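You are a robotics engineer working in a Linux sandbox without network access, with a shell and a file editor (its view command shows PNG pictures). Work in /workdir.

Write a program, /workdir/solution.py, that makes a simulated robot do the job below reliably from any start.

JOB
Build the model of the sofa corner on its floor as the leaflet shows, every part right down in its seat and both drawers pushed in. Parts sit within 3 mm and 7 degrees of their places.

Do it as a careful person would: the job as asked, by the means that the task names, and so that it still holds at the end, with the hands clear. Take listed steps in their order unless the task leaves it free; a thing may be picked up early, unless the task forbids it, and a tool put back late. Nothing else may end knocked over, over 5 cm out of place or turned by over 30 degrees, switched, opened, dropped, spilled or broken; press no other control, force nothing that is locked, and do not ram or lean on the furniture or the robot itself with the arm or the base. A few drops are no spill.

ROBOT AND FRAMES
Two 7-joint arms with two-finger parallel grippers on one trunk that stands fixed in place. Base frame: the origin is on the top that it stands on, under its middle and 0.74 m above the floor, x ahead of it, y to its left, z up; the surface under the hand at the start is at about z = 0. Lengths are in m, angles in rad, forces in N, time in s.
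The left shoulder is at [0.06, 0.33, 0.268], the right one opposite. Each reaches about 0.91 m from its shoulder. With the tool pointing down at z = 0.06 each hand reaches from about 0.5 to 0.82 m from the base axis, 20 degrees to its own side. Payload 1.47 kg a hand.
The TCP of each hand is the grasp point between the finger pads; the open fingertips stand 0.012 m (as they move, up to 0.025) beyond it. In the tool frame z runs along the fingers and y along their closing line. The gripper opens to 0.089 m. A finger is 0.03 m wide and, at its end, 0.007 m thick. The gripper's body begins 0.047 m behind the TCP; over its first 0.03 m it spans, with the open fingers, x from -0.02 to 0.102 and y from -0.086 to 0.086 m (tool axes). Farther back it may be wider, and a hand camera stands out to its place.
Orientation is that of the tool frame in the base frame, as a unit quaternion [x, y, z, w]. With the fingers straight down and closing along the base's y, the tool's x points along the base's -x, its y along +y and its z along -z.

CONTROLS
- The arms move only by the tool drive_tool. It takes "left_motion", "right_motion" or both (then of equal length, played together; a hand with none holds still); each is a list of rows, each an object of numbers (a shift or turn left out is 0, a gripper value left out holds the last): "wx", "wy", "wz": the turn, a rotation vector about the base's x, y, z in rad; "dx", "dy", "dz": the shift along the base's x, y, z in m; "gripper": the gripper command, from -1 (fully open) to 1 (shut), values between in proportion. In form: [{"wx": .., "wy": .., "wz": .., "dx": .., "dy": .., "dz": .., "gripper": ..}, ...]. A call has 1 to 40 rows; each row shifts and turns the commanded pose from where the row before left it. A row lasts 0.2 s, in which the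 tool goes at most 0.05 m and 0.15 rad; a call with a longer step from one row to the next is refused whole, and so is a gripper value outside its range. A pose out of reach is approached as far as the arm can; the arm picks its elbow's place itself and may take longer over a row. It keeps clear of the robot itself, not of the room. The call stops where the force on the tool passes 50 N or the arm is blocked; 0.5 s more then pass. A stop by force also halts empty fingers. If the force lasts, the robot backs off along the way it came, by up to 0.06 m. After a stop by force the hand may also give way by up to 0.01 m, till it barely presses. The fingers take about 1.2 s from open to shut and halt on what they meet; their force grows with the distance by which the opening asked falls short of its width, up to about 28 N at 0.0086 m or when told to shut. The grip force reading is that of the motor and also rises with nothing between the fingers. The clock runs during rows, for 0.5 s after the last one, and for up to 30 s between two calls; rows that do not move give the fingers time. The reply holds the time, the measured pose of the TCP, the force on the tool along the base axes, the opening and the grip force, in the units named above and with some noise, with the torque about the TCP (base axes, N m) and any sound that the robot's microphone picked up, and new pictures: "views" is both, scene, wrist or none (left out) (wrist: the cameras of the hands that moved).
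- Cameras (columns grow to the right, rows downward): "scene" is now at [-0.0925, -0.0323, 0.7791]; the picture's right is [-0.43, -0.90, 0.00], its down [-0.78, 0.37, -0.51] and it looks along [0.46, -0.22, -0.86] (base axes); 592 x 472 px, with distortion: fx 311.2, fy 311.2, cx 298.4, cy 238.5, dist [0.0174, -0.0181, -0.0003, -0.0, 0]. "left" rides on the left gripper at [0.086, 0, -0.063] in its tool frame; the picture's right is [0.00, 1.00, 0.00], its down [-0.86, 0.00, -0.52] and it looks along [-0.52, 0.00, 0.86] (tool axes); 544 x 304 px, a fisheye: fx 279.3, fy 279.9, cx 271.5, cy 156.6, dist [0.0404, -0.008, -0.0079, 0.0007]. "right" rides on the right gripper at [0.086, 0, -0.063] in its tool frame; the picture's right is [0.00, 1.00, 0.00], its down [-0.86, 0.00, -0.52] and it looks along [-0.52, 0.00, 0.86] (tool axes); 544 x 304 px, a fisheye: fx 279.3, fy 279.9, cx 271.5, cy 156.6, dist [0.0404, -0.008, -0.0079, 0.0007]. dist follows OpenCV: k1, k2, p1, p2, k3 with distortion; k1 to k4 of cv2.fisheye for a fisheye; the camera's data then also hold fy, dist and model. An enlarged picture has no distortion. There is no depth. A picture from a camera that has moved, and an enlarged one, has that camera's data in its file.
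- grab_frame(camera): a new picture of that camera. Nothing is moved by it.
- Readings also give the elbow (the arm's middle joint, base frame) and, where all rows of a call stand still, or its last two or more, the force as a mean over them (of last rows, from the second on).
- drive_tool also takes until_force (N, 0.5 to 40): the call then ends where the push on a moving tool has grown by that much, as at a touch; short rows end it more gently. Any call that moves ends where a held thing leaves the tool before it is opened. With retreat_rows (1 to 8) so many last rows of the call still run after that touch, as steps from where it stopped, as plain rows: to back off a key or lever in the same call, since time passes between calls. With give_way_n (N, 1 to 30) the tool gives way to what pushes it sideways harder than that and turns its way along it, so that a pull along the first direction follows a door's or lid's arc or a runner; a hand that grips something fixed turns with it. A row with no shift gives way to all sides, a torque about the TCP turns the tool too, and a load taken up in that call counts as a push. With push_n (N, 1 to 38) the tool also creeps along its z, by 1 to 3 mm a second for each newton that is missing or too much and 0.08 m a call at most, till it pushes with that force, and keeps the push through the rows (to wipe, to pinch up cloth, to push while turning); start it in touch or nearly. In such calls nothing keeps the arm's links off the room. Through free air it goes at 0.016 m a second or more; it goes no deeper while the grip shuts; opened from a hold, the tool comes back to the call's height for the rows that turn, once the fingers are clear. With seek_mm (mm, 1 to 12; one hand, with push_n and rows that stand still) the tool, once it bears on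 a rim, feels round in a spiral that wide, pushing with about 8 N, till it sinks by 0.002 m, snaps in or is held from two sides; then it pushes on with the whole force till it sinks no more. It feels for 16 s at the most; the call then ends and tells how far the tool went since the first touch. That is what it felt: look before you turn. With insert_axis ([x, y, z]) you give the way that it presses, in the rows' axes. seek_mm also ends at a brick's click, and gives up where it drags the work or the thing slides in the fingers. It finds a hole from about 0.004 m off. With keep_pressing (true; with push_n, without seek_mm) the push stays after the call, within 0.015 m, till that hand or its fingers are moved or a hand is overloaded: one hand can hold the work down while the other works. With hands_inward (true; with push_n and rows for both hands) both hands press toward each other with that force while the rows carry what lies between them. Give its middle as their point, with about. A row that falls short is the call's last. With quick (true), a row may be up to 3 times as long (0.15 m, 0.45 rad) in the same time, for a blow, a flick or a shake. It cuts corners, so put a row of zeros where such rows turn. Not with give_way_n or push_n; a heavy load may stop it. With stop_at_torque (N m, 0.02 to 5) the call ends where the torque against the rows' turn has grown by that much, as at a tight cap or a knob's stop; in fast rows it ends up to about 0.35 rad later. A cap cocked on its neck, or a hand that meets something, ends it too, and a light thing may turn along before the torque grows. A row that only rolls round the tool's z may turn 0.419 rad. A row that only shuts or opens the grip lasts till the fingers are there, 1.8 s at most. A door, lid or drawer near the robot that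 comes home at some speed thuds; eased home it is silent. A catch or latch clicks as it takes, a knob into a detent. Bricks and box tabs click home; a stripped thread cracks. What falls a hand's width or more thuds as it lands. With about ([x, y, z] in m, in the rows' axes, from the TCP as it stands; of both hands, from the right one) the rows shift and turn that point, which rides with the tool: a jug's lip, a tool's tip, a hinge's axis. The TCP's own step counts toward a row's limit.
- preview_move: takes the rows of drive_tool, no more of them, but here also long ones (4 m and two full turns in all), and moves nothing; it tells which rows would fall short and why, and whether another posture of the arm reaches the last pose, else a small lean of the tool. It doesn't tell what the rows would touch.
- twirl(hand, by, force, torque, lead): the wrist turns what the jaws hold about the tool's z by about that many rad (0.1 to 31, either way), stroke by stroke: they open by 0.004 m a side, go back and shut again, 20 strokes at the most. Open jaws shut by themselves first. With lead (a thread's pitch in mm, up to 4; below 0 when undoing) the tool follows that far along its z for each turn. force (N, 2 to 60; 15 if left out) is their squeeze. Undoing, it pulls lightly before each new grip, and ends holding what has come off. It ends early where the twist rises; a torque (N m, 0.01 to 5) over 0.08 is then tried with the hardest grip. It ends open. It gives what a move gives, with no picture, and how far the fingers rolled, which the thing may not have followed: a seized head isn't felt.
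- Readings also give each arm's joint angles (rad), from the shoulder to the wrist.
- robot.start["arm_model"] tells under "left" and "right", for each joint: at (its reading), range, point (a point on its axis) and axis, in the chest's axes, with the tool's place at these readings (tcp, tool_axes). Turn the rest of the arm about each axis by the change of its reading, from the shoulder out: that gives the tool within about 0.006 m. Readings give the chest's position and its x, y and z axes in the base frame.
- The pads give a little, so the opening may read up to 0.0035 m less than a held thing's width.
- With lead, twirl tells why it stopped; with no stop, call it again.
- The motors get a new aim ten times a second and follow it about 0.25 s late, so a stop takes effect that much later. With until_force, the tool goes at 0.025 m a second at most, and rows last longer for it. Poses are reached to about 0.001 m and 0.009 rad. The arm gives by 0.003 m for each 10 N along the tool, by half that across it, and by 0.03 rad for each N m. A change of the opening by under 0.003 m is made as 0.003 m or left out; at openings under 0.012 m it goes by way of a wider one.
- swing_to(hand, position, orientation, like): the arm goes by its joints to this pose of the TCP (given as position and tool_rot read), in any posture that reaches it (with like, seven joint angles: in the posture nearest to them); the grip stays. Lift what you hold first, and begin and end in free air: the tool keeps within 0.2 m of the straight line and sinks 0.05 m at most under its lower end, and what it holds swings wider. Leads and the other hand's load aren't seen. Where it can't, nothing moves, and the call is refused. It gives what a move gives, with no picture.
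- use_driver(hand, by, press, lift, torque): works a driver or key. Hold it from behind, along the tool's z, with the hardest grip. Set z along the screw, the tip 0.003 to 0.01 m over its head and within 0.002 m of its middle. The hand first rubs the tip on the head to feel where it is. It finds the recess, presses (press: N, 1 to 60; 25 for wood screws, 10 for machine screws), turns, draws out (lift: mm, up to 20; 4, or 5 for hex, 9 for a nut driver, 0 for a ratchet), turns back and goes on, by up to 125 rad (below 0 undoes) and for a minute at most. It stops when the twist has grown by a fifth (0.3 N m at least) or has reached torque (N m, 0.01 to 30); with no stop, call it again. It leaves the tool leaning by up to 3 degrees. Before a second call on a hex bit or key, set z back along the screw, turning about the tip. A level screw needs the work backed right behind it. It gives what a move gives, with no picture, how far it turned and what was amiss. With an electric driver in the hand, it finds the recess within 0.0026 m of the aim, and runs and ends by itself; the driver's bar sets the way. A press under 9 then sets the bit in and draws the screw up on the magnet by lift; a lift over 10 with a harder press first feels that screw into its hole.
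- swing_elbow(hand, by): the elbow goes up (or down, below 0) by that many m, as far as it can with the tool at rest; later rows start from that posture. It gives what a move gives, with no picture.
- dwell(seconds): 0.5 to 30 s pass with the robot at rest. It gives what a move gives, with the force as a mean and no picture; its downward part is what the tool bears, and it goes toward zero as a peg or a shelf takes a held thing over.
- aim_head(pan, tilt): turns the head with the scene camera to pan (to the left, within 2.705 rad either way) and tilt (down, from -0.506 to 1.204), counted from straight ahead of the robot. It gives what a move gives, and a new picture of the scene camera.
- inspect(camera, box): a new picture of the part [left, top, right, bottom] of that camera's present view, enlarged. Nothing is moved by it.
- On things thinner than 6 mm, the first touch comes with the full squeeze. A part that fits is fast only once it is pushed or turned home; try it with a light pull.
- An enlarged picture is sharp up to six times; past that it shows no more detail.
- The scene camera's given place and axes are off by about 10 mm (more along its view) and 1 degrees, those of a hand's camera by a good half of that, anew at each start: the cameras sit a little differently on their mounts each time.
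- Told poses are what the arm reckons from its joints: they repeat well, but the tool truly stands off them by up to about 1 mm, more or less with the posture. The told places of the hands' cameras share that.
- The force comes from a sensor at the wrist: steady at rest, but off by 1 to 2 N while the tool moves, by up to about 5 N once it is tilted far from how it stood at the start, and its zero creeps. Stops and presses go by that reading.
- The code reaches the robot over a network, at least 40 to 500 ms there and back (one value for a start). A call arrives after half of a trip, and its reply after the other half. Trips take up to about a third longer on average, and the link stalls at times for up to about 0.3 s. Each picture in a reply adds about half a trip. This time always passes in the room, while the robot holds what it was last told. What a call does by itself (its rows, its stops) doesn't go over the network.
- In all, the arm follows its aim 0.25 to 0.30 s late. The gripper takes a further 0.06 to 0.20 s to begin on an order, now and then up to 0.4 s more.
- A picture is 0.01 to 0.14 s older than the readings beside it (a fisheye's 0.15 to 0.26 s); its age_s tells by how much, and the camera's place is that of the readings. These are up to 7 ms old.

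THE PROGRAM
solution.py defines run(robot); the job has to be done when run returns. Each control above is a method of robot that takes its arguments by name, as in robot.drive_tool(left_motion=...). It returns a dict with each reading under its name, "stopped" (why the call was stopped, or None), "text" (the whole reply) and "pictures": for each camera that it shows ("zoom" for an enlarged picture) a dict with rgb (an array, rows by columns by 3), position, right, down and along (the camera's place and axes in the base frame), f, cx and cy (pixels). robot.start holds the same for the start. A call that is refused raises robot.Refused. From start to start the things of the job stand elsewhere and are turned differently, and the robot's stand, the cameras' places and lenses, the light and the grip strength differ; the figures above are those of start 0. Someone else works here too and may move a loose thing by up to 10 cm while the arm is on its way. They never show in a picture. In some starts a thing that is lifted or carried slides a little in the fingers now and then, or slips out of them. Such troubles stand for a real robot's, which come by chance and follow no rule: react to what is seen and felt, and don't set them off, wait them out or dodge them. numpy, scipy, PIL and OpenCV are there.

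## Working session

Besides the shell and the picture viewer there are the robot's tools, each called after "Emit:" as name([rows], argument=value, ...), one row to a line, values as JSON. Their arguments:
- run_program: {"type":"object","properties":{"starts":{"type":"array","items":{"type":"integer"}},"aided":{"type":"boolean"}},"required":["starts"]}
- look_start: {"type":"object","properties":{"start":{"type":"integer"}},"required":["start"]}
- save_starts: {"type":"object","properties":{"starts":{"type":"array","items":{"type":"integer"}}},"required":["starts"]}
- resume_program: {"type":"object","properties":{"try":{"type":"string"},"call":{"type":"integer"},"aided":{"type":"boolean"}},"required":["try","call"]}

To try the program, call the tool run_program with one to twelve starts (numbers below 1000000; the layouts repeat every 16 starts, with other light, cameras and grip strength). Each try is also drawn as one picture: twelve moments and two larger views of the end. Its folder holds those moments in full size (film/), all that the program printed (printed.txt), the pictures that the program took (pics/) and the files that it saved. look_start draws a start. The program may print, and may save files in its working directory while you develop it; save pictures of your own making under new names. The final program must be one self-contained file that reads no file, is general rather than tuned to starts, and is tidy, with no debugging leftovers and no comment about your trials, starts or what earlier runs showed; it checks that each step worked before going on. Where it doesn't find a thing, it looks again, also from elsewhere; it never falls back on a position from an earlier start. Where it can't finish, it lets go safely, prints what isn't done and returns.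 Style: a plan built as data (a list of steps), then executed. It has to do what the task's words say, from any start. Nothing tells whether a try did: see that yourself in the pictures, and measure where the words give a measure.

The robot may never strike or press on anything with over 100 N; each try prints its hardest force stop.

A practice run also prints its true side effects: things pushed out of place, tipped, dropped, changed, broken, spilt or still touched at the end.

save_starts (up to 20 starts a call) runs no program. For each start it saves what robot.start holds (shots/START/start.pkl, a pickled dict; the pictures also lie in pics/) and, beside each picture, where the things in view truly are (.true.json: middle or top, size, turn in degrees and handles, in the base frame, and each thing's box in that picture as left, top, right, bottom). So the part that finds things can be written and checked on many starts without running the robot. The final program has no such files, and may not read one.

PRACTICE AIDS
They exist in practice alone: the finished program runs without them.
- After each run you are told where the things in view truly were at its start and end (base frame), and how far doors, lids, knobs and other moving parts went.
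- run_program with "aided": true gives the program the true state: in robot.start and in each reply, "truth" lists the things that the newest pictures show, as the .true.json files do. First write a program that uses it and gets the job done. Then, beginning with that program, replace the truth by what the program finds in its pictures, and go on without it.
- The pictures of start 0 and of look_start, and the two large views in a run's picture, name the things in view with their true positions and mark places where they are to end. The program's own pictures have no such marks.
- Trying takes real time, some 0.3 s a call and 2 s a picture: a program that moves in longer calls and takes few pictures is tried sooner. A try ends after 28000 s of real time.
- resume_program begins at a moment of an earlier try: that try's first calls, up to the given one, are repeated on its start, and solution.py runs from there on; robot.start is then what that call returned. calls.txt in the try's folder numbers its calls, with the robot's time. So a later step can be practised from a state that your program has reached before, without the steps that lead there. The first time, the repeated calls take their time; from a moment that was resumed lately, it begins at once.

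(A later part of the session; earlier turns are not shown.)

```bash
cd /workdir && cat src/a_geometry.py src/b_space.py src/c_view.py
```

```text
import functools
import itertools
from dataclasses import dataclass

import cv2
import numpy as np
from scipy.optimize import least_squares
from scipy.spatial import ConvexHull
from scipy.spatial.transform import Rotation

MM = 1e-3
DEG = np.pi / 180
BOTH = (-1, 1)
UP = np.array([0.0, 0.0, 1.0])
inv = np.linalg.inv
norm = np.linalg.norm


# ---------------------------------------------------------------------------
# Frames: 4 x 4 matrices
# ---------------------------------------------------------------------------

def frame(position=(0, 0, 0), turn=(0, 0, 0)):
    """A frame from its origin and a rotation vector or matrix."""
    T = np.eye(4)
    T[:3, 3] = position
    T[:3, :3] = turn if np.ndim(turn) == 2 else Rotation.from_rotvec(turn).as_matrix()
    return T


def upright(x, y, z=0.0, yaw=0.0):
    return frame((x, y, z), (0, 0, yaw))


def twist(v):
    return frame(v[:3], v[3:])


def turn_of(T):
    return Rotation.from_matrix(T[:3, :3]).as_rotvec()


def yaw_of(T):
    return np.arctan2(T[1, 0] - T[0, 1], T[0, 0] + T[1, 1])


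def apply(T, points):
    return np.asarray(points) @ T[:3, :3].T + T[:3, 3]


def shifted(T, step):
    return frame(step) @ T


def raised(T, height):
    return shifted(T, (0, 0, height))


def unit(v):
    return v / np.maximum(norm(v, axis=-1, keepdims=True), 1e-12)


def dot(a, b):
    return (a * b).sum(-1)


def wrap(angle):
    return (angle + np.pi) % (2 * np.pi) - np.pi


# ---------------------------------------------------------------------------
# Shapes: convex solids and outlines on their faces (sizes in mm)
# ---------------------------------------------------------------------------

OUTLINE, CREASE, HOLE = range(3)


class Solid:
    """A convex body with its faces and edges."""

    def __init__(self, points, creases=True, outlined=True):
        points = np.asarray(points, float) * MM
        hull = ConvexHull(points)
        normals = hull.equations[:, :3]
        one, two = np.repeat(np.arange(len(normals)), 3), hull.neighbors.ravel()
        bend = dot(normals[one], normals[two])
        keep = (one < two) & (bend < 1 - 1e-8) & outlined
        self.corners = points[hull.vertices]
        self.planes = np.unique(hull.equations.round(7), axis=0)
        self.edges = np.stack([points[hull.simplices[:, [1, 2, 0]].ravel()],
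                               points[hull.simplices[:, [2, 0, 1]].ravel()],
                               normals[one], normals[two]], 1)[keep]
        self.sharp = (bend < 0.5)[keep] & creases

    def blocks(self, eye, ends):
        """Which of the lines from the eye to these points pass through the body."""
        height = self.planes[:, :3] @ eye + self.planes[:, 3]
        rate = (ends - eye) @ self.planes[:, :3].T
        at = -height / np.where(np.abs(rate) < 1e-12, 1e-12, rate)
        enter = np.where(rate < 0, at, 0).max(1)
        return np.maximum(enter, 0) < np.minimum(np.where(rate >= 0, at, 1).min(1), 1)


def box(x, y, z, rounded=0.0, **looks):
    """A box over the ranges x, y and z."""
    low, high = np.array([x, y, z], float).T
    corners = np.array(list(itertools.product(*zip(low + rounded, high - rounded))))
    if not rounded:
        return Solid(corners, **looks)
    octant = unit(np.array([v for v in itertools.product(range(4), repeat=3) if sum(v) == 3], float))
    signs = np.sign(corners - (low + high) / 2)
    return Solid((corners[:, None] + rounded * signs[:, None] * octant).reshape(-1, 3), False)


def circle(x, y, z, radius, sides=32):
    angles = np.arange(sides) * 2 * np.pi / sides
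    return np.c_[x + radius * np.cos(angles), y + radius * np.sin(angles), np.full(sides, z)]


def rectangle(x, y, z, width, depth):
    return [(x + i * width / 2, y + j * depth / 2, z) for i, j in ((-1, -1), (1, -1), (1, 1), (-1, 1))]


def turned(profile, x=0.0, y=0.0, sides=32, creases=False, **looks):
    """A convex body of revolution from (height, radius) pairs."""
    return Solid(np.vstack([circle(x, y, z, r, sides) for z, r in profile]), creases, **looks)


def span(size, middle=0.0):
    return middle - size / 2, middle + size / 2


class Shape:
    """Solids, with dark holes and other outlines on their faces (corners counter-clockwise, seen from outside)."""

    def __init__(self, solids, holes=(), marks=()):
        self.solids, self.holes = solids, holes
        edges = [s.edges for s in solids]
        kinds = [np.where(s.sharp, CREASE, OUTLINE) for s in solids]
        for outline, kind in [(hole, HOLE) for hole in holes] + [(mark, CREASE) for mark in marks]:
            ring = np.asarray(outline, float) * MM
            normal = np.tile(unit(np.cross(ring[1] - ring[0], ring[2] - ring[1])), (len(ring), 1))
            edges.append(np.stack([ring, np.roll(ring, -1, 0), normal, normal], 1))
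            kinds.append(np.full(len(ring), kind))
        self.edges, self.kinds = np.concatenate(edges), np.concatenate(kinds)
        self.corners = np.vstack([s.corners for s in solids])
        self.low, self.high = self.corners.min(0), self.corners.max(0)
        self.middle = (self.low + self.high) / 2
        self.radius = norm(self.corners - self.middle, axis=1).max()

    def blocks(self, eye, ends):
        hit = np.zeros(len(ends), bool)
        along = unit(ends - eye)
        near = norm(np.cross(self.middle - eye, along), axis=1) < self.radius
        if near.any():
            for solid in self.solids:
                hit[near] |= solid.blocks(eye, ends[near])
        return hit

    def contour(self, eye, step):
        """Points on the edges that the eye sees, with outward direction, share of length and kind."""
        a, b, one, two = self.edges.transpose(1, 0, 2)
        sight = unit(eye - a)
        faces = np.array([dot(sight, one), dot(sight, two)])
        rim = (faces[0] > 0) != (faces[1] > 0)
        seen = rim | ((faces.min(0) > 0.12) & (self.kinds != OUTLINE))
        across = np.cross(b - a, sight)[seen]
        kind = np.where(rim, OUTLINE, self.kinds)[seen]
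        outward = unit(across) * np.where((kind == HOLE) | (dot(across, (one + two)[seen]) > 0), 1, -1)[:, None]
        length = norm(across, axis=1) / step
        count = np.maximum(1, np.round(length)).astype(int)
        index = np.repeat(np.arange(len(count)), count)
        part = (np.arange(len(index)) - np.repeat(np.cumsum(count) - count, count) + 0.5) / count[index]
        points = a[seen][index] + part[:, None] * (b - a)[seen][index]
        outward, kind, share = outward[index], kind[index], (length / count)[index]
        ray = unit(points - eye)
        probe = points + np.where(kind[:, None] == OUTLINE, 0.3 * MM * outward + 4 * MM * ray, -0.6 * MM * ray)
        keep = share > 0.04
        keep[keep] = ~self.blocks(eye, probe[keep])
        return points[keep], outward[keep], share[keep], kind[keep]


# ---------------------------------------------------------------------------
# Room taken up by things: blocks with round edges, each a 5 x 3 array of
# middle, three half sides and radius
# ---------------------------------------------------------------------------

def block(x, y, z, radius=0.0):
    """A block over the ranges x, y and z (mm)."""
    low, high = np.sort([x, y, z], axis=1).T * MM
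    return np.vstack([(low + high) / 2, np.diag((high - low) / 2 - radius * MM), [radius * MM, 0, 0]])


def capsule(a, b, radius):
    a, b = np.broadcast_arrays(np.asarray(a, float), b)
    return np.stack([(a + b) / 2, (b - a) / 2, 0 * a, 0 * a, 0 * a + (radius, 0, 0)], -2)


def carried(T, blocks):
    """The blocks at one frame, or at each of many."""
    moved = np.asarray(blocks) @ np.swapaxes(T[..., None, :3, :3], -1, -2)
    moved[..., 0, :] += T[..., None, :3, 3]
    moved[..., 4, :] = np.asarray(blocks)[..., 4, :]
    return moved


def as_cover(blocks):
    """The blocks as things that hide what lies behind them: (shape, pose) pairs."""
    signs = np.array(list(itertools.product(BOTH, repeat=3)))
    ball = unit(np.array([v for v in itertools.product((-1, 0, 1), repeat=3) if any(v)], float))
    clouds = [(b[0] + signs @ b[1:4])[:, None] + 1.05 * b[4, 0] * ball for b in blocks]
    return [(Shape([Solid(np.unique(cloud.reshape(-1, 3) / MM, axis=0), outlined=False)]), np.eye(4)) for cloud in clouds]


def nearest(blocks, points):
    """The points of the blocks' cores that are nearest to these."""
    middle, sides = blocks[..., 0, :], blocks[..., 1:4, :]
    share = np.einsum("...ij,...j->...i", sides, points - middle) / (dot(sides, sides) + 1e-12)
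    return middle + np.einsum("...i,...ij->...j", np.clip(share, -1, 1), sides)


def clearance(blocks, others, far=0.03):
    """For each set of blocks the least gap to the others, up to far; below 0 where they meet."""
    flat = blocks.reshape(-1, 5, 3)
    gaps = np.full(len(flat), far)
    extent = np.abs(flat[:, 1:4]).sum(1) + flat[:, 4, :1] + far
    low, high = (flat[:, 0] - extent).T.copy(), (flat[:, 0] + extent).T.copy()
    for other in others:
        size = np.abs(other[1:4]).sum(0) + other[4, 0]
        near = np.flatnonzero((low < (other[0] + size)[:, None]).all(0) & (high > (other[0] - size)[:, None]).all(0))
        if not len(near):
            continue
        a = flat[near]
        here = a[:, 0]
        for _ in range(4):
            there = nearest(other, here)
            here = nearest(a, there)
        sides = np.concatenate([a[:, 1:4], np.broadcast_to(other[1:4], (len(a), 3, 3))], 1)
        axes = unit(np.concatenate([sides, (here - there)[:, None]], 1).round(7))
        apart = np.abs(dot(axes, (a[:, 0] - other[0])[:, None])) - np.abs(axes @ sides.transpose(0, 2, 1)).sum(2)
        apart = np.where(dot(axes, axes) > 0.5, apart, -far).max(1)
        gaps[near] = np.minimum(gaps[near], apart - a[:, 4, 0] - other[4, 0])
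    return gaps.reshape(blocks.shape[:-2]).min(-1)


# ---------------------------------------------------------------------------
# The hand and the arm
# ---------------------------------------------------------------------------

OPEN = 0.0888
DOWN = frame(turn=(0, np.pi, 0))


def fingertip(gap):
    """How far the fingertips stand beyond the TCP."""
    return np.sqrt(0.0575 ** 2 - (gap / 2 - 0.008) ** 2) - 0.0326


def finger_ranges(gap):
    inner, tip = gap / 2 / MM, fingertip(gap) / MM
    return [((-x, x), sorted((side * y0, side * y1)), z) for side in (-1, 1) for x, y0, y1, z in (
        (16, inner, inner + 7, (tip - 38, tip)),
        (8, inner + 7, inner + 14, (tip - 38, tip - 10)),
        (16, inner, inner + 28, (-55, tip - 36)))]


def hand_blocks(gap):
    """Fingers, knuckles, body and camera in the tool frame."""
    return np.array([block(*ranges) for ranges in finger_ranges(gap)] + [
        block((-9, 9), span(0.78 * gap / MM + 105), (-105, fingertip(gap) / MM - 55), 8),
        block((-21, 30), (-50.5, 50.5), (-105, -46.5), 6),
        block((-40, 40), (-55, 55), (-160, -75), 25),
        block((-62, -30), (-25, 25), (-115, -72), 5),
        capsule((0.03, 0, -0.13), (0.08, 0, -0.075), 0.01),
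        block((68, 104), (-16, 16), (-82, -45), 4)])


class Chain:
    """The joints of one arm. All methods take many postures at once."""

    def __init__(self, model, chest):
        self.zero = np.array(model["at"])
        self.low, self.high = np.array(model["range"]).T
        self.high[3] += 0.05        # the robot folds a little farther by swinging its elbow aside
        self.points = apply(chest, model["point"])
        self.axes = unit(np.array(model["axis"]) @ chest[:3, :3].T)
        self.tool = chest @ frame(model["tcp"], Rotation.from_matrix(np.array(model["tool_axes"]).T).as_matrix())
        self.cross = np.cross(np.eye(3), self.axes[:, None])
        self.foot = self.points[0] * (1, 1, 0)
        self.column = capsule(self.foot, self.points[0], 0.063)
        self.sense = np.sign(self.axes[0, 2])

    def forward(self, q):
        """Tool frames, and the joints' points and axes."""
        q = np.atleast_2d(q) - self.zero
        turns = (np.eye(3) + np.sin(q)[..., None, None] * self.cross
                 + (1 - np.cos(q))[..., None, None] * (self.cross @ self.cross))
        T = np.tile(np.eye(4), (len(q), 1, 1))
        points, axes = np.empty((2, len(q), 7, 3))
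        for i in range(7):
            points[:, i] = T[:, :3, :3] @ self.points[i] + T[:, :3, 3]
            axes[:, i] = T[:, :3, :3] @ self.axes[i]
            T[:, :3, :3] = T[:, :3, :3] @ turns[:, i]
            T[:, :3, 3] = points[:, i] - T[:, :3, :3] @ self.points[i]
        return T @ self.tool, points, axes

    def solve(self, goals, q, rounds):
        """Postures for these tool frames, reached from q by the least motion, and what they miss by."""
        for _ in range(rounds):
            T, points, axes = self.forward(q)
            turn = Rotation.from_matrix(goals[:, :3, :3] @ T[:, :3, :3].transpose(0, 2, 1)).as_rotvec()
            miss = np.c_[goals[:, :3, 3] - T[:, :3, 3], 0.25 * turn]
            rates = np.concatenate([np.cross(axes, T[:, None, :3, 3] - points), 0.25 * axes], 2)
            step = (rates @ np.linalg.solve(rates.transpose(0, 2, 1) @ rates + 2e-4 * np.eye(6), miss[..., None]))[..., 0]
            q = q + step / np.maximum(1, np.abs(step).max(1, keepdims=True) / 0.5)
        return q, norm(miss, axis=1)

    def follow(self, paths, q):
        """The postures along paths of tool frames, and the most that each path is missed by."""
        q = np.broadcast_to(q, (len(paths), 7))
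        postures, worst = [], np.zeros(len(paths))
        for goals in paths.transpose(1, 0, 2, 3):
            q, miss = self.solve(goals, q, 3)
            postures.append(q)
            worst = np.maximum(worst, miss)
        return np.stack(postures, 1), worst

    def leeway(self, q):
        return np.minimum(q - self.low, self.high - q).min(-1)

    def poised(self, bearing, roll=0.0):
        """The posture with the elbow up and the tool high and pointing down, toward this bearing."""
        return np.stack(np.broadcast_arrays(self.sense * bearing, -0.1, 0.0, 1.85, 0.0, 1.39, roll), -1)

    def above(self, tools):
        """The poised posture with the bearing and the yaw of a tool frame, or of each of many."""
        where = tools[..., :3, 3] - self.foot
        bearing = np.arctan2(where[..., 1], where[..., 0])
        yaw = np.arctan2(tools[..., 1, 0] + tools[..., 0, 1], tools[..., 0, 0] - tools[..., 1, 1])
        bearing = np.clip(bearing, -1.5, 1.5)
        return self.poised(bearing, np.clip(self.sense * wrap(bearing - yaw), -2.9, 2.9))

    def links(self, q):
        """Blocks of the column and upper arm (four), and of the elbow, forearm and wrist."""
        T, points, axes = self.forward(q)
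        shoulder, bend, elbow, wrist, roll = points[:, [0, 2, 3, 4, 6]].transpose(1, 0, 2)
        forearm = wrist + 0.2 * axes[:, 4] * np.sign(dot(axes[:, 4], elbow - wrist))[:, None]
        motor, crank = shoulder + self.sense * 0.08 * axes[:, 1], elbow - self.sense * 0.08 * axes[:, 3]
        return np.stack([capsule(self.foot, shoulder, 0.055),
                         capsule(motor, motor + 0.12 * unit(bend - shoulder), 0.055),
                         capsule(shoulder, motor, 0.055),
                         capsule(shoulder, bend, 0.052),
                         capsule(elbow, crank, 0.054),
                         capsule(crank, forearm + 0.7 * (crank - elbow), 0.048),
                         capsule(forearm, wrist, 0.052),
                         capsule(wrist - 0.04 * axes[:, 5], wrist + 0.04 * axes[:, 5], 0.05),
                         capsule(roll - 0.11 * T[:, :3, 2], roll, 0.045)], 1)


# ---------------------------------------------------------------------------
# Pictures, and the fit of shapes to their edges
# ---------------------------------------------------------------------------

class View:
    """A picture with its camera; fix is the camera's true frame in its told one."""

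    def __init__(self, picture, fix=np.eye(4), cover=()):
        self.rgb = picture.get("rgb")
        self.size = np.array(self.rgb.shape[1::-1])
        axes = np.array([picture["right"], picture["down"], picture["along"]]).T
        self.told = frame(picture["position"], Rotation.from_matrix(axes).as_matrix())
        self.T = self.told @ fix
        self.focal = np.array([picture["f"], picture.get("fy", picture["f"])])
        self.centre = np.array([picture["cx"], picture["cy"]])
        self.lens, self.dist = picture.get("model"), picture.get("dist")
        self.cover = list(cover)
        self.bounds = np.array([(0, 0), self.size - 1], float)
        self._smooth = None

    @property
    def eye(self):
        return self.T[:3, 3]

    def pixel(self, local):
        """Pixels of points given in the camera's frame."""
        side, depth = local[..., :2], local[..., 2:]
        if self.lens == "fisheye":
            off = np.maximum(norm(side, axis=-1, keepdims=True), 1e-9)
            angle = np.arctan2(off, depth)
            plane = side / off * angle * np.polyval([*self.dist[3::-1], 1], np.minimum(angle ** 2, 1.7))
        else:
            plane = side / np.maximum(depth, 1e-4)
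            if self.lens:
                plane = plane * np.polyval([*self.dist[1::-1], 1], np.minimum(dot(plane, plane), 2))[..., None]
        return plane * self.focal + self.centre

    def project(self, points):
        return self.pixel(apply(inv(self.T), points))

    def holds(self, pixels, margin=0):
        return ((pixels > self.bounds[0] + margin) & (pixels < self.bounds[1] - margin)).all(-1)

    def covered(self, points, cover=()):
        """Which points lie behind the fingers or other known things."""
        hit = np.zeros(len(points), bool)
        for shape, T in [*self.cover, *cover]:
            hit |= shape.blocks(apply(inv(T), self.eye), apply(inv(T), points))
        return hit

    @property
    def smooth(self):
        if self._smooth is None:
            self._smooth = cv2.GaussianBlur(self.rgb.astype(np.float32), (0, 0), 0.8)
        return self._smooth


def sample(image, pixels):
    pixels = np.atleast_3d(pixels).astype(np.float32) if pixels.ndim == 3 else pixels[None].astype(np.float32)
    return cv2.remap(image, pixels[..., 0], pixels[..., 1], cv2.INTER_LINEAR, borderMode=cv2.BORDER_REPLICATE)


class Edges:
    """The contour of a shape in one view, with the picture's edge strength across it."""

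    def __init__(self, view, shape, local, reach, cover=(), count=220):
        eye = inv(local)[:3, 3]
        self.view = view
        self.scale = view.focal[0] / norm(apply(local, shape.middle))
        self.step = max(3 / self.scale, min(shape.radius * 9 / count, 9 / self.scale))
        points, outward, share, kind = shape.contour(eye, self.step)
        pixels = view.pixel(apply(local, points))
        keep = view.holds(pixels, 3)
        ray = unit(points - eye)
        for side in (-1, 1):
            probes = points + side * 0.7 * MM * outward - 1.5 * MM * ray
            keep[keep] = ~view.covered(apply(view.T @ local, probes[keep]), cover)
        self.seen = share[keep].sum() / max(share.sum(), 1e-9)
        self.points, self.share, self.kind, self.pixels = points[keep], share[keep], kind[keep], pixels[keep]
        tangent = np.cross(outward, ray)[keep]
        along = unit(view.pixel(apply(local, self.points + 1e-4 * tangent)) - self.pixels)
        self.normal = along[:, ::-1] * (1, -1)
        out = view.pixel(apply(local, self.points + 1e-4 * outward[keep])) - self.pixels
        self.normal *= np.sign(dot(self.normal, out))[:, None]
        half = int(reach * self.scale) + 4
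        self.offsets = np.arange(-half, half + 1.0)
        self.strength = np.zeros((len(self.points), len(self.offsets)))
        if len(self.points):
            line = self.pixels[:, None] + self.offsets[:, None] * self.normal[:, None]
            colour = sum(sample(view.smooth, line + k * along[:, None]) for k in (-2.0, 0.0, 2.0)) / 3 + 12
            slope = np.gradient(colour, axis=1) / norm(colour.mean(1) + 12, axis=1)[:, None, None]
            shade = dot(slope, unit(colour))
            tint = norm(slope - shade[..., None] * unit(colour), axis=2)
            self.strength = np.hypot(shade, 4 * tint)
            self.strength[self.kind == HOLE] = np.maximum(shade[self.kind == HOLE], 0)

    def moved(self, local):
        """How far the points go along their normals (pixels) with the shape at another place."""
        return dot(self.view.pixel(apply(local, self.points)) - self.pixels, self.normal)

    def peaks(self, width):
        """Per point the best edge near the contour: its offset and how distinct it is (0 to 1)."""
        s = self.strength
        crest = (s[:, 1:-1] >= s[:, :-2]) & (s[:, 1:-1] > s[:, 2:])
        merit = crest * distinct(s[:, 1:-1]) * np.exp(-0.5 * (self.offsets[1:-1] / width) ** 2)
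        rows, best = np.arange(len(s)), merit.argmax(1) + 1
        left, top, right = s[rows, best - 1], s[rows, best], s[rows, best + 1]
        fine = 0.5 * (right - left) / np.maximum(2 * top - left - right, 1e-9)
        return self.offsets[best] + np.clip(fine, -0.5, 0.5), distinct(top) * (merit.max(1) > 0)

    def ridge(self, blur):
        """The edge strength less its surroundings, smoothed by so many pixels."""
        s = distinct(self.strength).astype(np.float32)
        wide = [cv2.GaussianBlur(s, (2 * int(3 * w) + 1, 1), w, borderType=cv2.BORDER_REPLICATE)
                for w in (blur, 3 * blur + 3)]
        return wide[0] - 0.7 * wide[1]


def distinct(strength):
    return strength ** 2 / (strength ** 2 + 0.016 ** 2)


@dataclass
class Fit:
    x: np.ndarray
    match: float            # share of the contour that lies on an edge of the picture
    seen: float             # share of the contour that is in view
    spread: np.ndarray      # standard error of x
    evidence: float = 0.0   # length of the contour that lies on edges, less that which doesn't (m)


def fit(views, shape, place, x, slack, cover=(), search=None, widths=(1.2, 0.7, 0.4, 0.3, 0.3)):
    """Find the numbers x for which the shape at place(view, x), in the camera's frame, lies on the edges.

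    slack tells how far each number may be off, search gives a grid of steps to try first.
    """
    x, slack = np.array(x, float), np.array(slack, float)
    prior = x.copy()

    def linear(reach):
        edges = [Edges(v, shape, place(v, x), reach, cover) for v in views]
        edges = [e for e in edges if len(e.points) > 5]
        rates = [np.stack([e.moved(place(e.view, x + 1e-4 * d)) for d in np.eye(len(x))], 1) / 1e-4 for e in edges]
        return edges, rates

    if search is not None:
        steps, reach, blur = search
        merit = -0.002 * ((steps / slack) ** 2).sum(1)
        edges, rates = linear(reach)
        for e, rate in zip(edges, rates):
            at = np.clip(np.round(steps @ rate.T - e.offsets[0]), 0, len(e.offsets) - 1).astype(int)
            values = e.ridge(max(1.0, blur * e.scale))[np.arange(len(rate)), at]
            merit += values @ e.share / e.share.sum() / len(edges)
        x += steps[merit.argmax()]
    result = Fit(x, 0.0, 0.0, slack)
    for width in widths:
        edges, rates = linear(3 * width * MM)
        if not edges:
            return Fit(x, 0.0, 0.0, slack)
        soft = np.concatenate([np.full(len(e.points), max(width * MM * e.scale, 1.0)) for e in edges])
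        found = [e.peaks(max(width * MM * e.scale, 1.0)) for e in edges]
        offset, clear = (np.concatenate(c) for c in zip(*found))
        share, rate = np.concatenate([e.share for e in edges]), np.vstack(rates)
        step = np.zeros(len(x))
        for _ in range(4):
            weight = 0.3 * share * clear / (1 + ((offset - rate @ step) / (0.7 * soft)) ** 2) ** 2
            hold = (rate.T * weight) @ rate + np.diag(slack ** -2.0)
            step = np.linalg.solve(hold, (rate.T * weight) @ offset + (prior - x) / slack ** 2)
        x = x + step
        on = clear * (np.abs(offset - rate @ step) < 0.5 + soft)
        length = np.concatenate([e.share * e.step for e in edges])
        result = Fit(x, on @ share / share.sum(), max(e.seen for e in edges), np.sqrt(np.diag(inv(hold))), (2 * on - 1) @ length)
    return result


def grid(*axes):
    """All steps for a search, from (range either way, spacing) for each number."""
    ticks = [np.arange(-round(r / s), round(r / s) + 1) * s for r, s in axes]
    return np.stack(np.meshgrid(*ticks, indexing="ij"), -1).reshape(-1, len(axes))
```

```bash
cd /workdir && cat src/d_parts.py src/e_robot.py
```

```text
# ---------------------------------------------------------------------------
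# The kit (mm). Each part has its origin in the middle of its underside,
# x to the right and y to the back as it stands in the model.
# ---------------------------------------------------------------------------

X, Y, Z = range(3)
ROUND = 0

# Colours as they differ from the table's: log red/green, log green/blue, log brightness.
BEECH, YELLOW, BRASS = (0.08, 0.10, -0.15), (0.03, 0.80, 0.0), (0.11, 0.44, -0.2)
GREY, BLUE, DARK, BLACK = (-0.07, -0.14, 0.1), (-0.2, -0.3, 0.1), (-0.05, -0.22, -0.9), (0.0, -0.07, -1.3)
GREEN, TEAL, BROWN = (-0.32, -0.06, 0.0), (-0.45, -0.16, -0.6), (0.11, -0.05, -0.55)


@dataclass(eq=False)
class Kind:
    name: str
    shape: Shape
    colours: tuple = ()
    grips: tuple = ()       # (closing axis, x, y and z range of what the pads can bear on)
    turns: int = 1          # in how many ways it can be turned on the spot and look the same
    falls: tuple = ()       # the sides that it readily comes to lie on
    perches: tuple = ()     # other sides that it can stand on
    mirrors: bool = False   # its sides mirror the table, so only upper faces show its colour

    def __post_init__(self):
        self.blocks = np.array([block(*np.c_[s.corners.min(0), s.corners.max(0)] / MM) for s in self.shape.solids])
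        self.bulk = block(*np.c_[self.shape.low, self.shape.high] / MM)[None]
        self.rests = [np.eye(4)] + [self.lying_on(side) for side in (*self.falls, *self.perches)]

    def lying_on(self, side):
        """Its pose on the table, with that side down and its middle over the origin."""
        planes = ConvexHull(self.shape.corners).equations
        nearness = planes[:, :3] @ side / -(planes[:, :3] @ self.shape.middle + planes[:, 3])
        down = unit(planes[nearness > nearness.max() * (1 - 1e-6), :3].mean(0))
        T = frame(turn=Rotation.align_vectors([-UP], [down])[0].as_matrix())
        return shifted(T, -np.r_[apply(T, self.shape.middle)[:2], apply(T, self.shape.corners)[:, 2].min()])


@dataclass(eq=False)
class Thing:
    kind: Kind
    pose: np.ndarray
    seated: bool = False
    doubt: bool = False     # its front and back were not clearly told apart

    @property
    def middle(self):
        return apply(self.pose, self.kind.shape.middle)

    @property
    def corners(self):
        return apply(self.pose, self.kind.shape.corners)

    @property
    def blocks(self):
        return carried(self.pose, self.kind.blocks)

    @property
    def coloured(self):
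        """For each solid, the corners of what shows the part's colour."""
        clouds = [apply(self.pose, solid.corners) for solid in self.kind.shape.solids]
        return [c[c[:, 2] > c[:, 2].max() - 1 * MM] for c in clouds] if self.kind.mirrors else clouds


def cushion(name, size, axes, holes, **more):
    flat = [span(length - 6, middle) for length, middle in zip(size, (0, 0, size[2] / 2))]
    whole = [span(size[0]), span(size[1]), (0, size[2])]
    grips = [(axis, *flat[:axis], whole[axis], *flat[axis + 1:]) for axis in axes]
    return Kind(name, Shape([box(*whole, rounded=4)], holes), [YELLOW], grips, **more)


def pin(x, y, foot, top, radius=3.0):
    return turned([(foot, radius), (top - 2, radius), (top, radius - 1.3)], x, y, 16)


def sockets(*places):
    return [circle(x, y, 0, 3.4, 12)[::-1] for x, y in places]


def on_front(outline):
    """An outline drawn on a level face, stood up so that it faces the front."""
    return np.array(outline)[:, [0, 2, 1]]


FRONT, REAR, LEFT, RIGHT, HEAD = (0, -1, 0), (0, 1, 0), (-1, 0, 0), (1, 0, 0), (0, 0, 1)
BASE_PINS = [(s * x, y) for s in BOTH for x, y in ((14.7, -8.2), (50.7, -8.2), (75.2, -19.2), (75.2, 2.8), (55, 21.2))]
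BUTTONS = [on_front(circle(6.43 * k, z, -7.35, 1.95, 8)) for k in range(-9, 10, 2) for z in (24.9, 38.9)]

FLOOR = Kind("floor", Shape(
    [box((-150, 210), (-140, 80), (0, 30), outlined=False)],
    [circle(66 * i, 17 * j, 30, 4.45, 16) for i in BOTH for j in BOTH]
    + [rectangle(32 * i, -94, 30, 12.65, 48.6) for i in BOTH]
    + [rectangle(0, 66, 30, 200.9, 12.75), rectangle(152, 26, 30, 100.8, 40.7), circle(-120, 22, 30, 16.3)]))
LANDMARKS = Shape(FLOOR.shape.solids, FLOOR.shape.holes, [rectangle(30, -30, 30, 360, 220), rectangle(-1.4, -50, 30.4, 187, 164.2)])
LEG = Kind("leg", Shape([turned([(0, 3.2), (1, 4.15), (10.6, 4.15)]), turned([(10.6, 4.4), (21.5, 6.5), (32.4, 6.5)]),
                         pin(0, 0, 32.4, 39, 3.5)]),
           [BEECH], [(X, span(13), span(4), (21.5, 32.4)), (Z, span(6), span(6), (0, 39))], ROUND, falls=[FRONT])
BASE = Kind("base", Shape([box(span(167.8), span(57.8), (0, 16), rounded=3)] + [pin(x, y, 16, 23.8) for x, y in BASE_PINS],
                          sockets(*itertools.product((-66, 66), (-17, 17)))),
            [YELLOW], [(Y, span(162), span(57.8), (2.5, 13.5))], perches=[HEAD, LEFT, RIGHT])
PAD = cushion("pad", (63.8, 40.8, 13.9), (X, Y), sockets((-18, 0), (18, 0)), turns=2, falls=[HEAD], perches=[FRONT, REAR])
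BACK = cushion("back", (167.8, 14.7, 50), (Y, Z), BUTTONS + sockets((-55, 0), (55, 0)),
               falls=[FRONT, REAR], perches=[LEFT, RIGHT])
ARMREST = cushion("armrest", (16.9, 40.8, 32.2), (X, Y, Z), sockets((0, -11), (0, 11)),
                  turns=2, falls=[RIGHT], perches=[FRONT, REAR, HEAD])
TRESTLE = Kind("trestle", Shape([box(span(12), span(48), (0, 12.5)), box(span(12), span(48), (34, 41.4)), pin(0, 0, 41.4, 50)]
                                + [box(span(12), span(4.9, 21.55 * s), (12.5, 34)) for s in BOTH]),
               [GREY], [(Y, span(12), span(48), (0, 41.4)), (X, span(12), span(48), (34, 41.4))], 2,
               falls=[RIGHT], perches=[FRONT], mirrors=True)
TOP = Kind("table top", Shape([box(span(103.7), span(53.6), (0, 8.5))]),
           [GREEN], [(Y, span(103.7), span(53.6), (0, 8.5))], 2)
STAND = Kind("lamp stand", Shape([turned([(0, 14.2), (2, 15.75), (11.9, 15.75)], creases=True), turned([(82, 5.9), (100, 5.9)], creases=True),
                                  turned([(11.9, 11), (64, 6)], outlined=False), turned([(64, 6), (82, 4.5)], outlined=False),
                                  pin(0, 0, 100, 112)]),
             [BRASS], [(X, span(11.8), span(4), (82, 100)), (X, span(31.5), span(4), (2, 11.9))], ROUND, falls=[FRONT])
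SHADE = Kind("lampshade", Shape([turned([(0, 18), (27, 17.1)], creases=True)], sockets((0, 0))),
             [GREY], [(X, span(35.5), span(4), (0, 27)), (Z, span(24), span(24), (0, 27))], ROUND, falls=[FRONT, HEAD])
SIDEBOARD = Kind("sideboard", Shape([Solid(rectangle(0, 0, 0, 97.4, 37.4) + rectangle(0, 0, 1.3, 100, 40) + rectangle(0, 0, 77.4, 100, 40))],
                                    [circle(26, 0, 77.4, 7.5)] + [on_front(rectangle(24 * s, 56.5, -20, 44, 21)) for s in BOTH]),
                 [DARK, BLACK], [(Y, span(100), span(40), (0, 77.4)), (Z, span(100), span(40), (0, 77.4))],
                 falls=[FRONT, REAR], perches=[LEFT, RIGHT])
VASE = Kind("vase", Shape([turned([(0, 6.7), (8.2, 6.7)]), turned([(8.2, 7), (13.6, 9.5), (23.8, 9.5), (30.5, 4.7)]),
                           turned([(30.5, 4.7), (36.8, 5.85)], creases=True)]),
            [TEAL], [(X, span(19), span(4), (13.6, 23.8)), (Z, span(8), span(8), (0, 36.8))], ROUND, falls=[FRONT])
DRAWER = Kind("drawer", Shape([Solid([corner for y, less in ((-11, 0), (22, 0), (24, 4))
                                      for corner in on_front(rectangle(0, 9.85, y, 42.8 - less, 19.7 - less))]),
                               box(span(12), (-24, -11), (4.5, 15.3))]),
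              [DARK], [(X, span(12), (-24, -11), (4.5, 15.3)), (X, span(42.8), (-11, 24), (0, 19.7)),
                       (Z, span(12), (-24, -11), (4.5, 15.3)), (Z, span(42.8), (-11, 24), (0, 19.7))], perches=[LEFT, RIGHT, REAR])
WINDOW = Kind("window", Shape([box(span(200), span(12), (0, 139))]),
              [GREY, BLUE], [(Y, span(200), span(12), (0, 139))], 2, perches=[FRONT])
WINDOW.rests[0] = upright(0, 0, 6.5 * MM)

WINDOW_RACK = Kind("window rack", Shape([box(span(220), span(40), (0, 16))]), [BROWN], turns=2)
LEG_RACK = Kind("leg rack", Shape([box(span(160), span(40), (0, 16))], [circle(20 * k, 0, 16, 4.9, 12) for k in (-3, -1, 1, 3)]),
                [BROWN], turns=2)
LEAFLET = Kind("leaflet", Shape([Solid([(210 * s, y + t, z) for s in BOTH for y, z in ((0, 0), (151, 262)) for t in (0, 4)], False)]))
LEAFLET.blocks = np.vstack([carried(frame(turn=(-30 * DEG, 0, 0)), [block(span(432), (-6, 10), (0, 310))]),
                            [block(span(428), (-22, 175), (0, 12)), block(span(300), (80, 175), (0, 140))]])


# ---------------------------------------------------------------------------
# The robot: arms, cameras and head
# ---------------------------------------------------------------------------

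ROW_KEYS = ("dx", "dy", "dz", "wx", "wy", "wz")
CAMERA_PLACE = (0.086, 0.0, -0.063)
PARK_BEARING = 1.4
TRUNK = [capsule((0, 0, -0.05), (0, 0, 0.08), 0.052), block((-120, 66), (-26, 26), (40, 130), 5),
         capsule((0, 0, 0.1), (-0.135, 0, 0.6), 0.04)]


class Trouble(Exception):
    """Something went otherwise than planned."""


class Refusal(Trouble):
    """The robot would not carry out a call."""


class Lost(Trouble):
    """A part is not where it was thought to be."""

    def __init__(self, thing, how):
        super().__init__(f"the {thing.kind.name} {how}")
        self.thing = thing


def step_between(a, b):
    return np.r_[b[:3, 3] - a[:3, 3], turn_of(b @ inv(a))]


def stepped(T, step):
    return frame(T[:3, 3] + step[:3], Rotation.from_rotvec(step[3:]).as_matrix() @ T[:3, :3])


def as_rows(frames):
    return [dict(zip(ROW_KEYS, map(float, step_between(a, b)))) for a, b in zip(frames, frames[1:])]


def paced(frames, pace):
    """Frames along the same way, spaced so that no row is longer than pace."""
    steps = np.array([step_between(a, b) for a, b in zip(frames, frames[1:])])
    rows = np.maximum(norm(steps[:, :3], axis=1) / pace, norm(steps[:, 3:], axis=1) / 0.13)
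    marks = np.r_[0, np.cumsum(rows + 1e-9)]
    places = np.interp(np.linspace(0, marks[-1], int(np.ceil(marks[-1])) + 1), marks, np.arange(len(marks)))
    index = np.minimum(places.astype(int), len(steps) - 1)
    return [stepped(frames[i], (place - i) * steps[i]) for i, place in zip(index, places)]


def box_around(view, pixel, width, height):
    """A box of pixels about this one that lies within the picture."""
    half = np.minimum(np.array([width, height]) / 2, view.size / 2)
    middle = np.clip(pixel, half, view.size - half)
    return [int(round(v)) for v in (*(middle - half), *(middle + half))]


class Arm:
    """One arm with its hand and camera. aim is the tool frame that it was last told."""

    def __init__(self, rig, name):
        start = rig.robot.start
        self.rig, self.name = rig, name
        self.chain = Chain(start["arm_model"][name], frame(start["chest position"], np.array(start["chest axes"]).T))
        self.parking = self.chain.poised(np.sign(self.chain.foot[1]) * PARK_BEARING)
        self.parked = False
        self.aim = self.tool
        self.lens = View(start["pictures"][name])
        self.mount = frame(CAMERA_PLACE, (inv(self.tool) @ self.lens.told)[:3, :3])
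        self.fix, self.table_tint = np.eye(4), None
        self.offsets = []

    def read(self, key):
        return self.rig.reading[f"{self.name}_{key}"]

    @property
    def tool(self):
        return frame(self.read("position"), Rotation.from_quat(self.read("tool_rot")).as_matrix())

    @property
    def q(self):
        return np.array(self.read("joint angles"))

    @property
    def gap(self):
        return self.read("finger_gap")

    @property
    def force(self):
        return np.array(self.read("ft_force"))

    def play(self, rows, **options):
        """Run rows; returns why they were stopped, if they were."""
        self.parked = False
        stopped = self.rig.call("drive_tool", **{f"{self.name}_motion": rows}, **options)["stopped"]
        for row in rows:
            self.aim = stepped(self.aim, np.array([row.get(key, 0.0) for key in ROW_KEYS]))
        lag = step_between(self.aim, self.tool)
        astray = stopped or "push_n" in options or norm(lag[:3]) > 3 * MM or norm(lag[3:]) > 0.03
        self.aim = stepped(self.aim, lag * (1.0 if astray else 0.2))
        return stopped

    def drive(self, *stretches, pace=0.045, rest=1, grip=None, **options):
        """Go along stretches of tool frames, with a halt between them; returns why it stopped short, if it did."""
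        rows, at = [], self.aim
        for stretch in stretches:
            frames = paced([at, *np.reshape(stretch, (-1, 4, 4))], pace)
            if np.abs(frames[-1] - at).max() > 1e-4:
                rows += [{}] * bool(rows) + as_rows(frames)
            at = frames[-1]
        rows += [{}] * max(rest, not rows)
        if grip is not None:
            rows[0] = {**rows[0], "gripper": float(np.clip(1 - 2 * grip / OPEN, -1, 1))}
        for first in range(0, len(rows), 40):
            stopped = self.play(rows[first:first + 40], **options)
            if stopped:
                return stopped
        return None

    def set_gap(self, gap):
        self.play([{"gripper": float(np.clip(1 - 2 * gap / OPEN, -1, 1))}])

    def can_follow(self, frames):
        """Whether the robot itself finds this way open."""
        reply = self.rig.call("preview_move", **{f"{self.name}_motion": as_rows([self.aim, *frames])})
        return "fall short" not in reply["text"]

    def swing(self, posture, splits=2):
        """Go to a posture by the joints, in shorter swings where the robot finds no way for a long one."""
        T = self.chain.forward(posture)[0][0]
        self.parked = False
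        try:
            stopped = self.rig.call("swing_to", hand=self.name, position=T[:3, 3].tolist(), like=posture.tolist(),
                                    orientation=Rotation.from_matrix(T[:3, :3]).as_quat().tolist())["stopped"]
        except Refusal:
            if not splits:
                raise
            self.swing(self.chain.poised((self.q[0] + posture[0]) / 2 * self.chain.sense, (self.q[6] + posture[6]) / 2), splits - 1)
            return self.swing(posture, splits - 1)
        self.aim = self.tool
        if stopped:
            raise Trouble(f"the {self.name} arm was stopped: {stopped}")

    def camera(self, tool):
        return tool @ self.mount @ self.fix

    def picture(self, middle, radius):
        """An enlarged picture from the hand that takes in a ball about this point."""
        local = apply(inv(self.camera(self.tool)), middle)
        width = np.clip(2 * self.lens.focal[0] * radius / norm(local), self.lens.size[0] / 6, self.lens.size[0] / 1.5)
        box = box_around(self.lens, self.lens.pixel(local), width, 40)
        picture = self.rig.call("inspect", camera=self.name, box=box)["pictures"]["zoom"]
        self.offsets.append(picture["position"] - apply(self.tool, CAMERA_PLACE))
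        view = View({**picture, "position": picture["position"] - np.mean(self.offsets, 0)}, self.fix)
        view.tool = view.told @ inv(self.mount)
        view.cover = [(Shape([box_with_margin(r) for r in finger_ranges(self.gap)]), view.tool)]
        view.bounds[:, 1] = np.clip(view.centre[1] + view.focal[1] * np.array((-0.78, 0.68)), 0, view.size[1] - 1)
        return view

    def wide_picture(self):
        return self.picture(apply(self.camera(self.tool), (0, 0, 0.4)), 1.0)


def box_with_margin(ranges):
    x, y, z = np.array(ranges, float)
    return box(x + (-1, 1), y + (-0.3, 0.3), z + (-1, 0))


class Rig:
    """The robot and its newest readings."""

    def __init__(self, robot):
        self.robot, self.reading = robot, robot.start
        self.arms = [Arm(self, "left"), Arm(self, "right")]
        self.head = View(robot.start["pictures"]["scene"])
        self.head_fix, self.table_tint = np.eye(4), None

    def call(self, control, **arguments):
        try:
            reply = getattr(self.robot, control)(**arguments)
        except self.robot.Refused as refusal:
            raise Refusal(f"{control} was refused: {refusal}") from refusal
        if "left_position" in reply:
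            self.reading = reply
        return reply

    def other(self, arm):
        return self.arms[arm is self.arms[0]]

    def turn_head(self, pan, tilt):
        self.head = View(self.call("aim_head", pan=pan, tilt=tilt)["pictures"]["scene"], self.head_fix)
        return self.head

    def picture(self, middle, zoom):
        """An enlarged picture from the head."""
        box = box_around(self.head, self.head.project(middle), *self.head.size / zoom)
        return View(self.call("inspect", camera="scene", box=box)["pictures"]["zoom"], self.head_fix)
```

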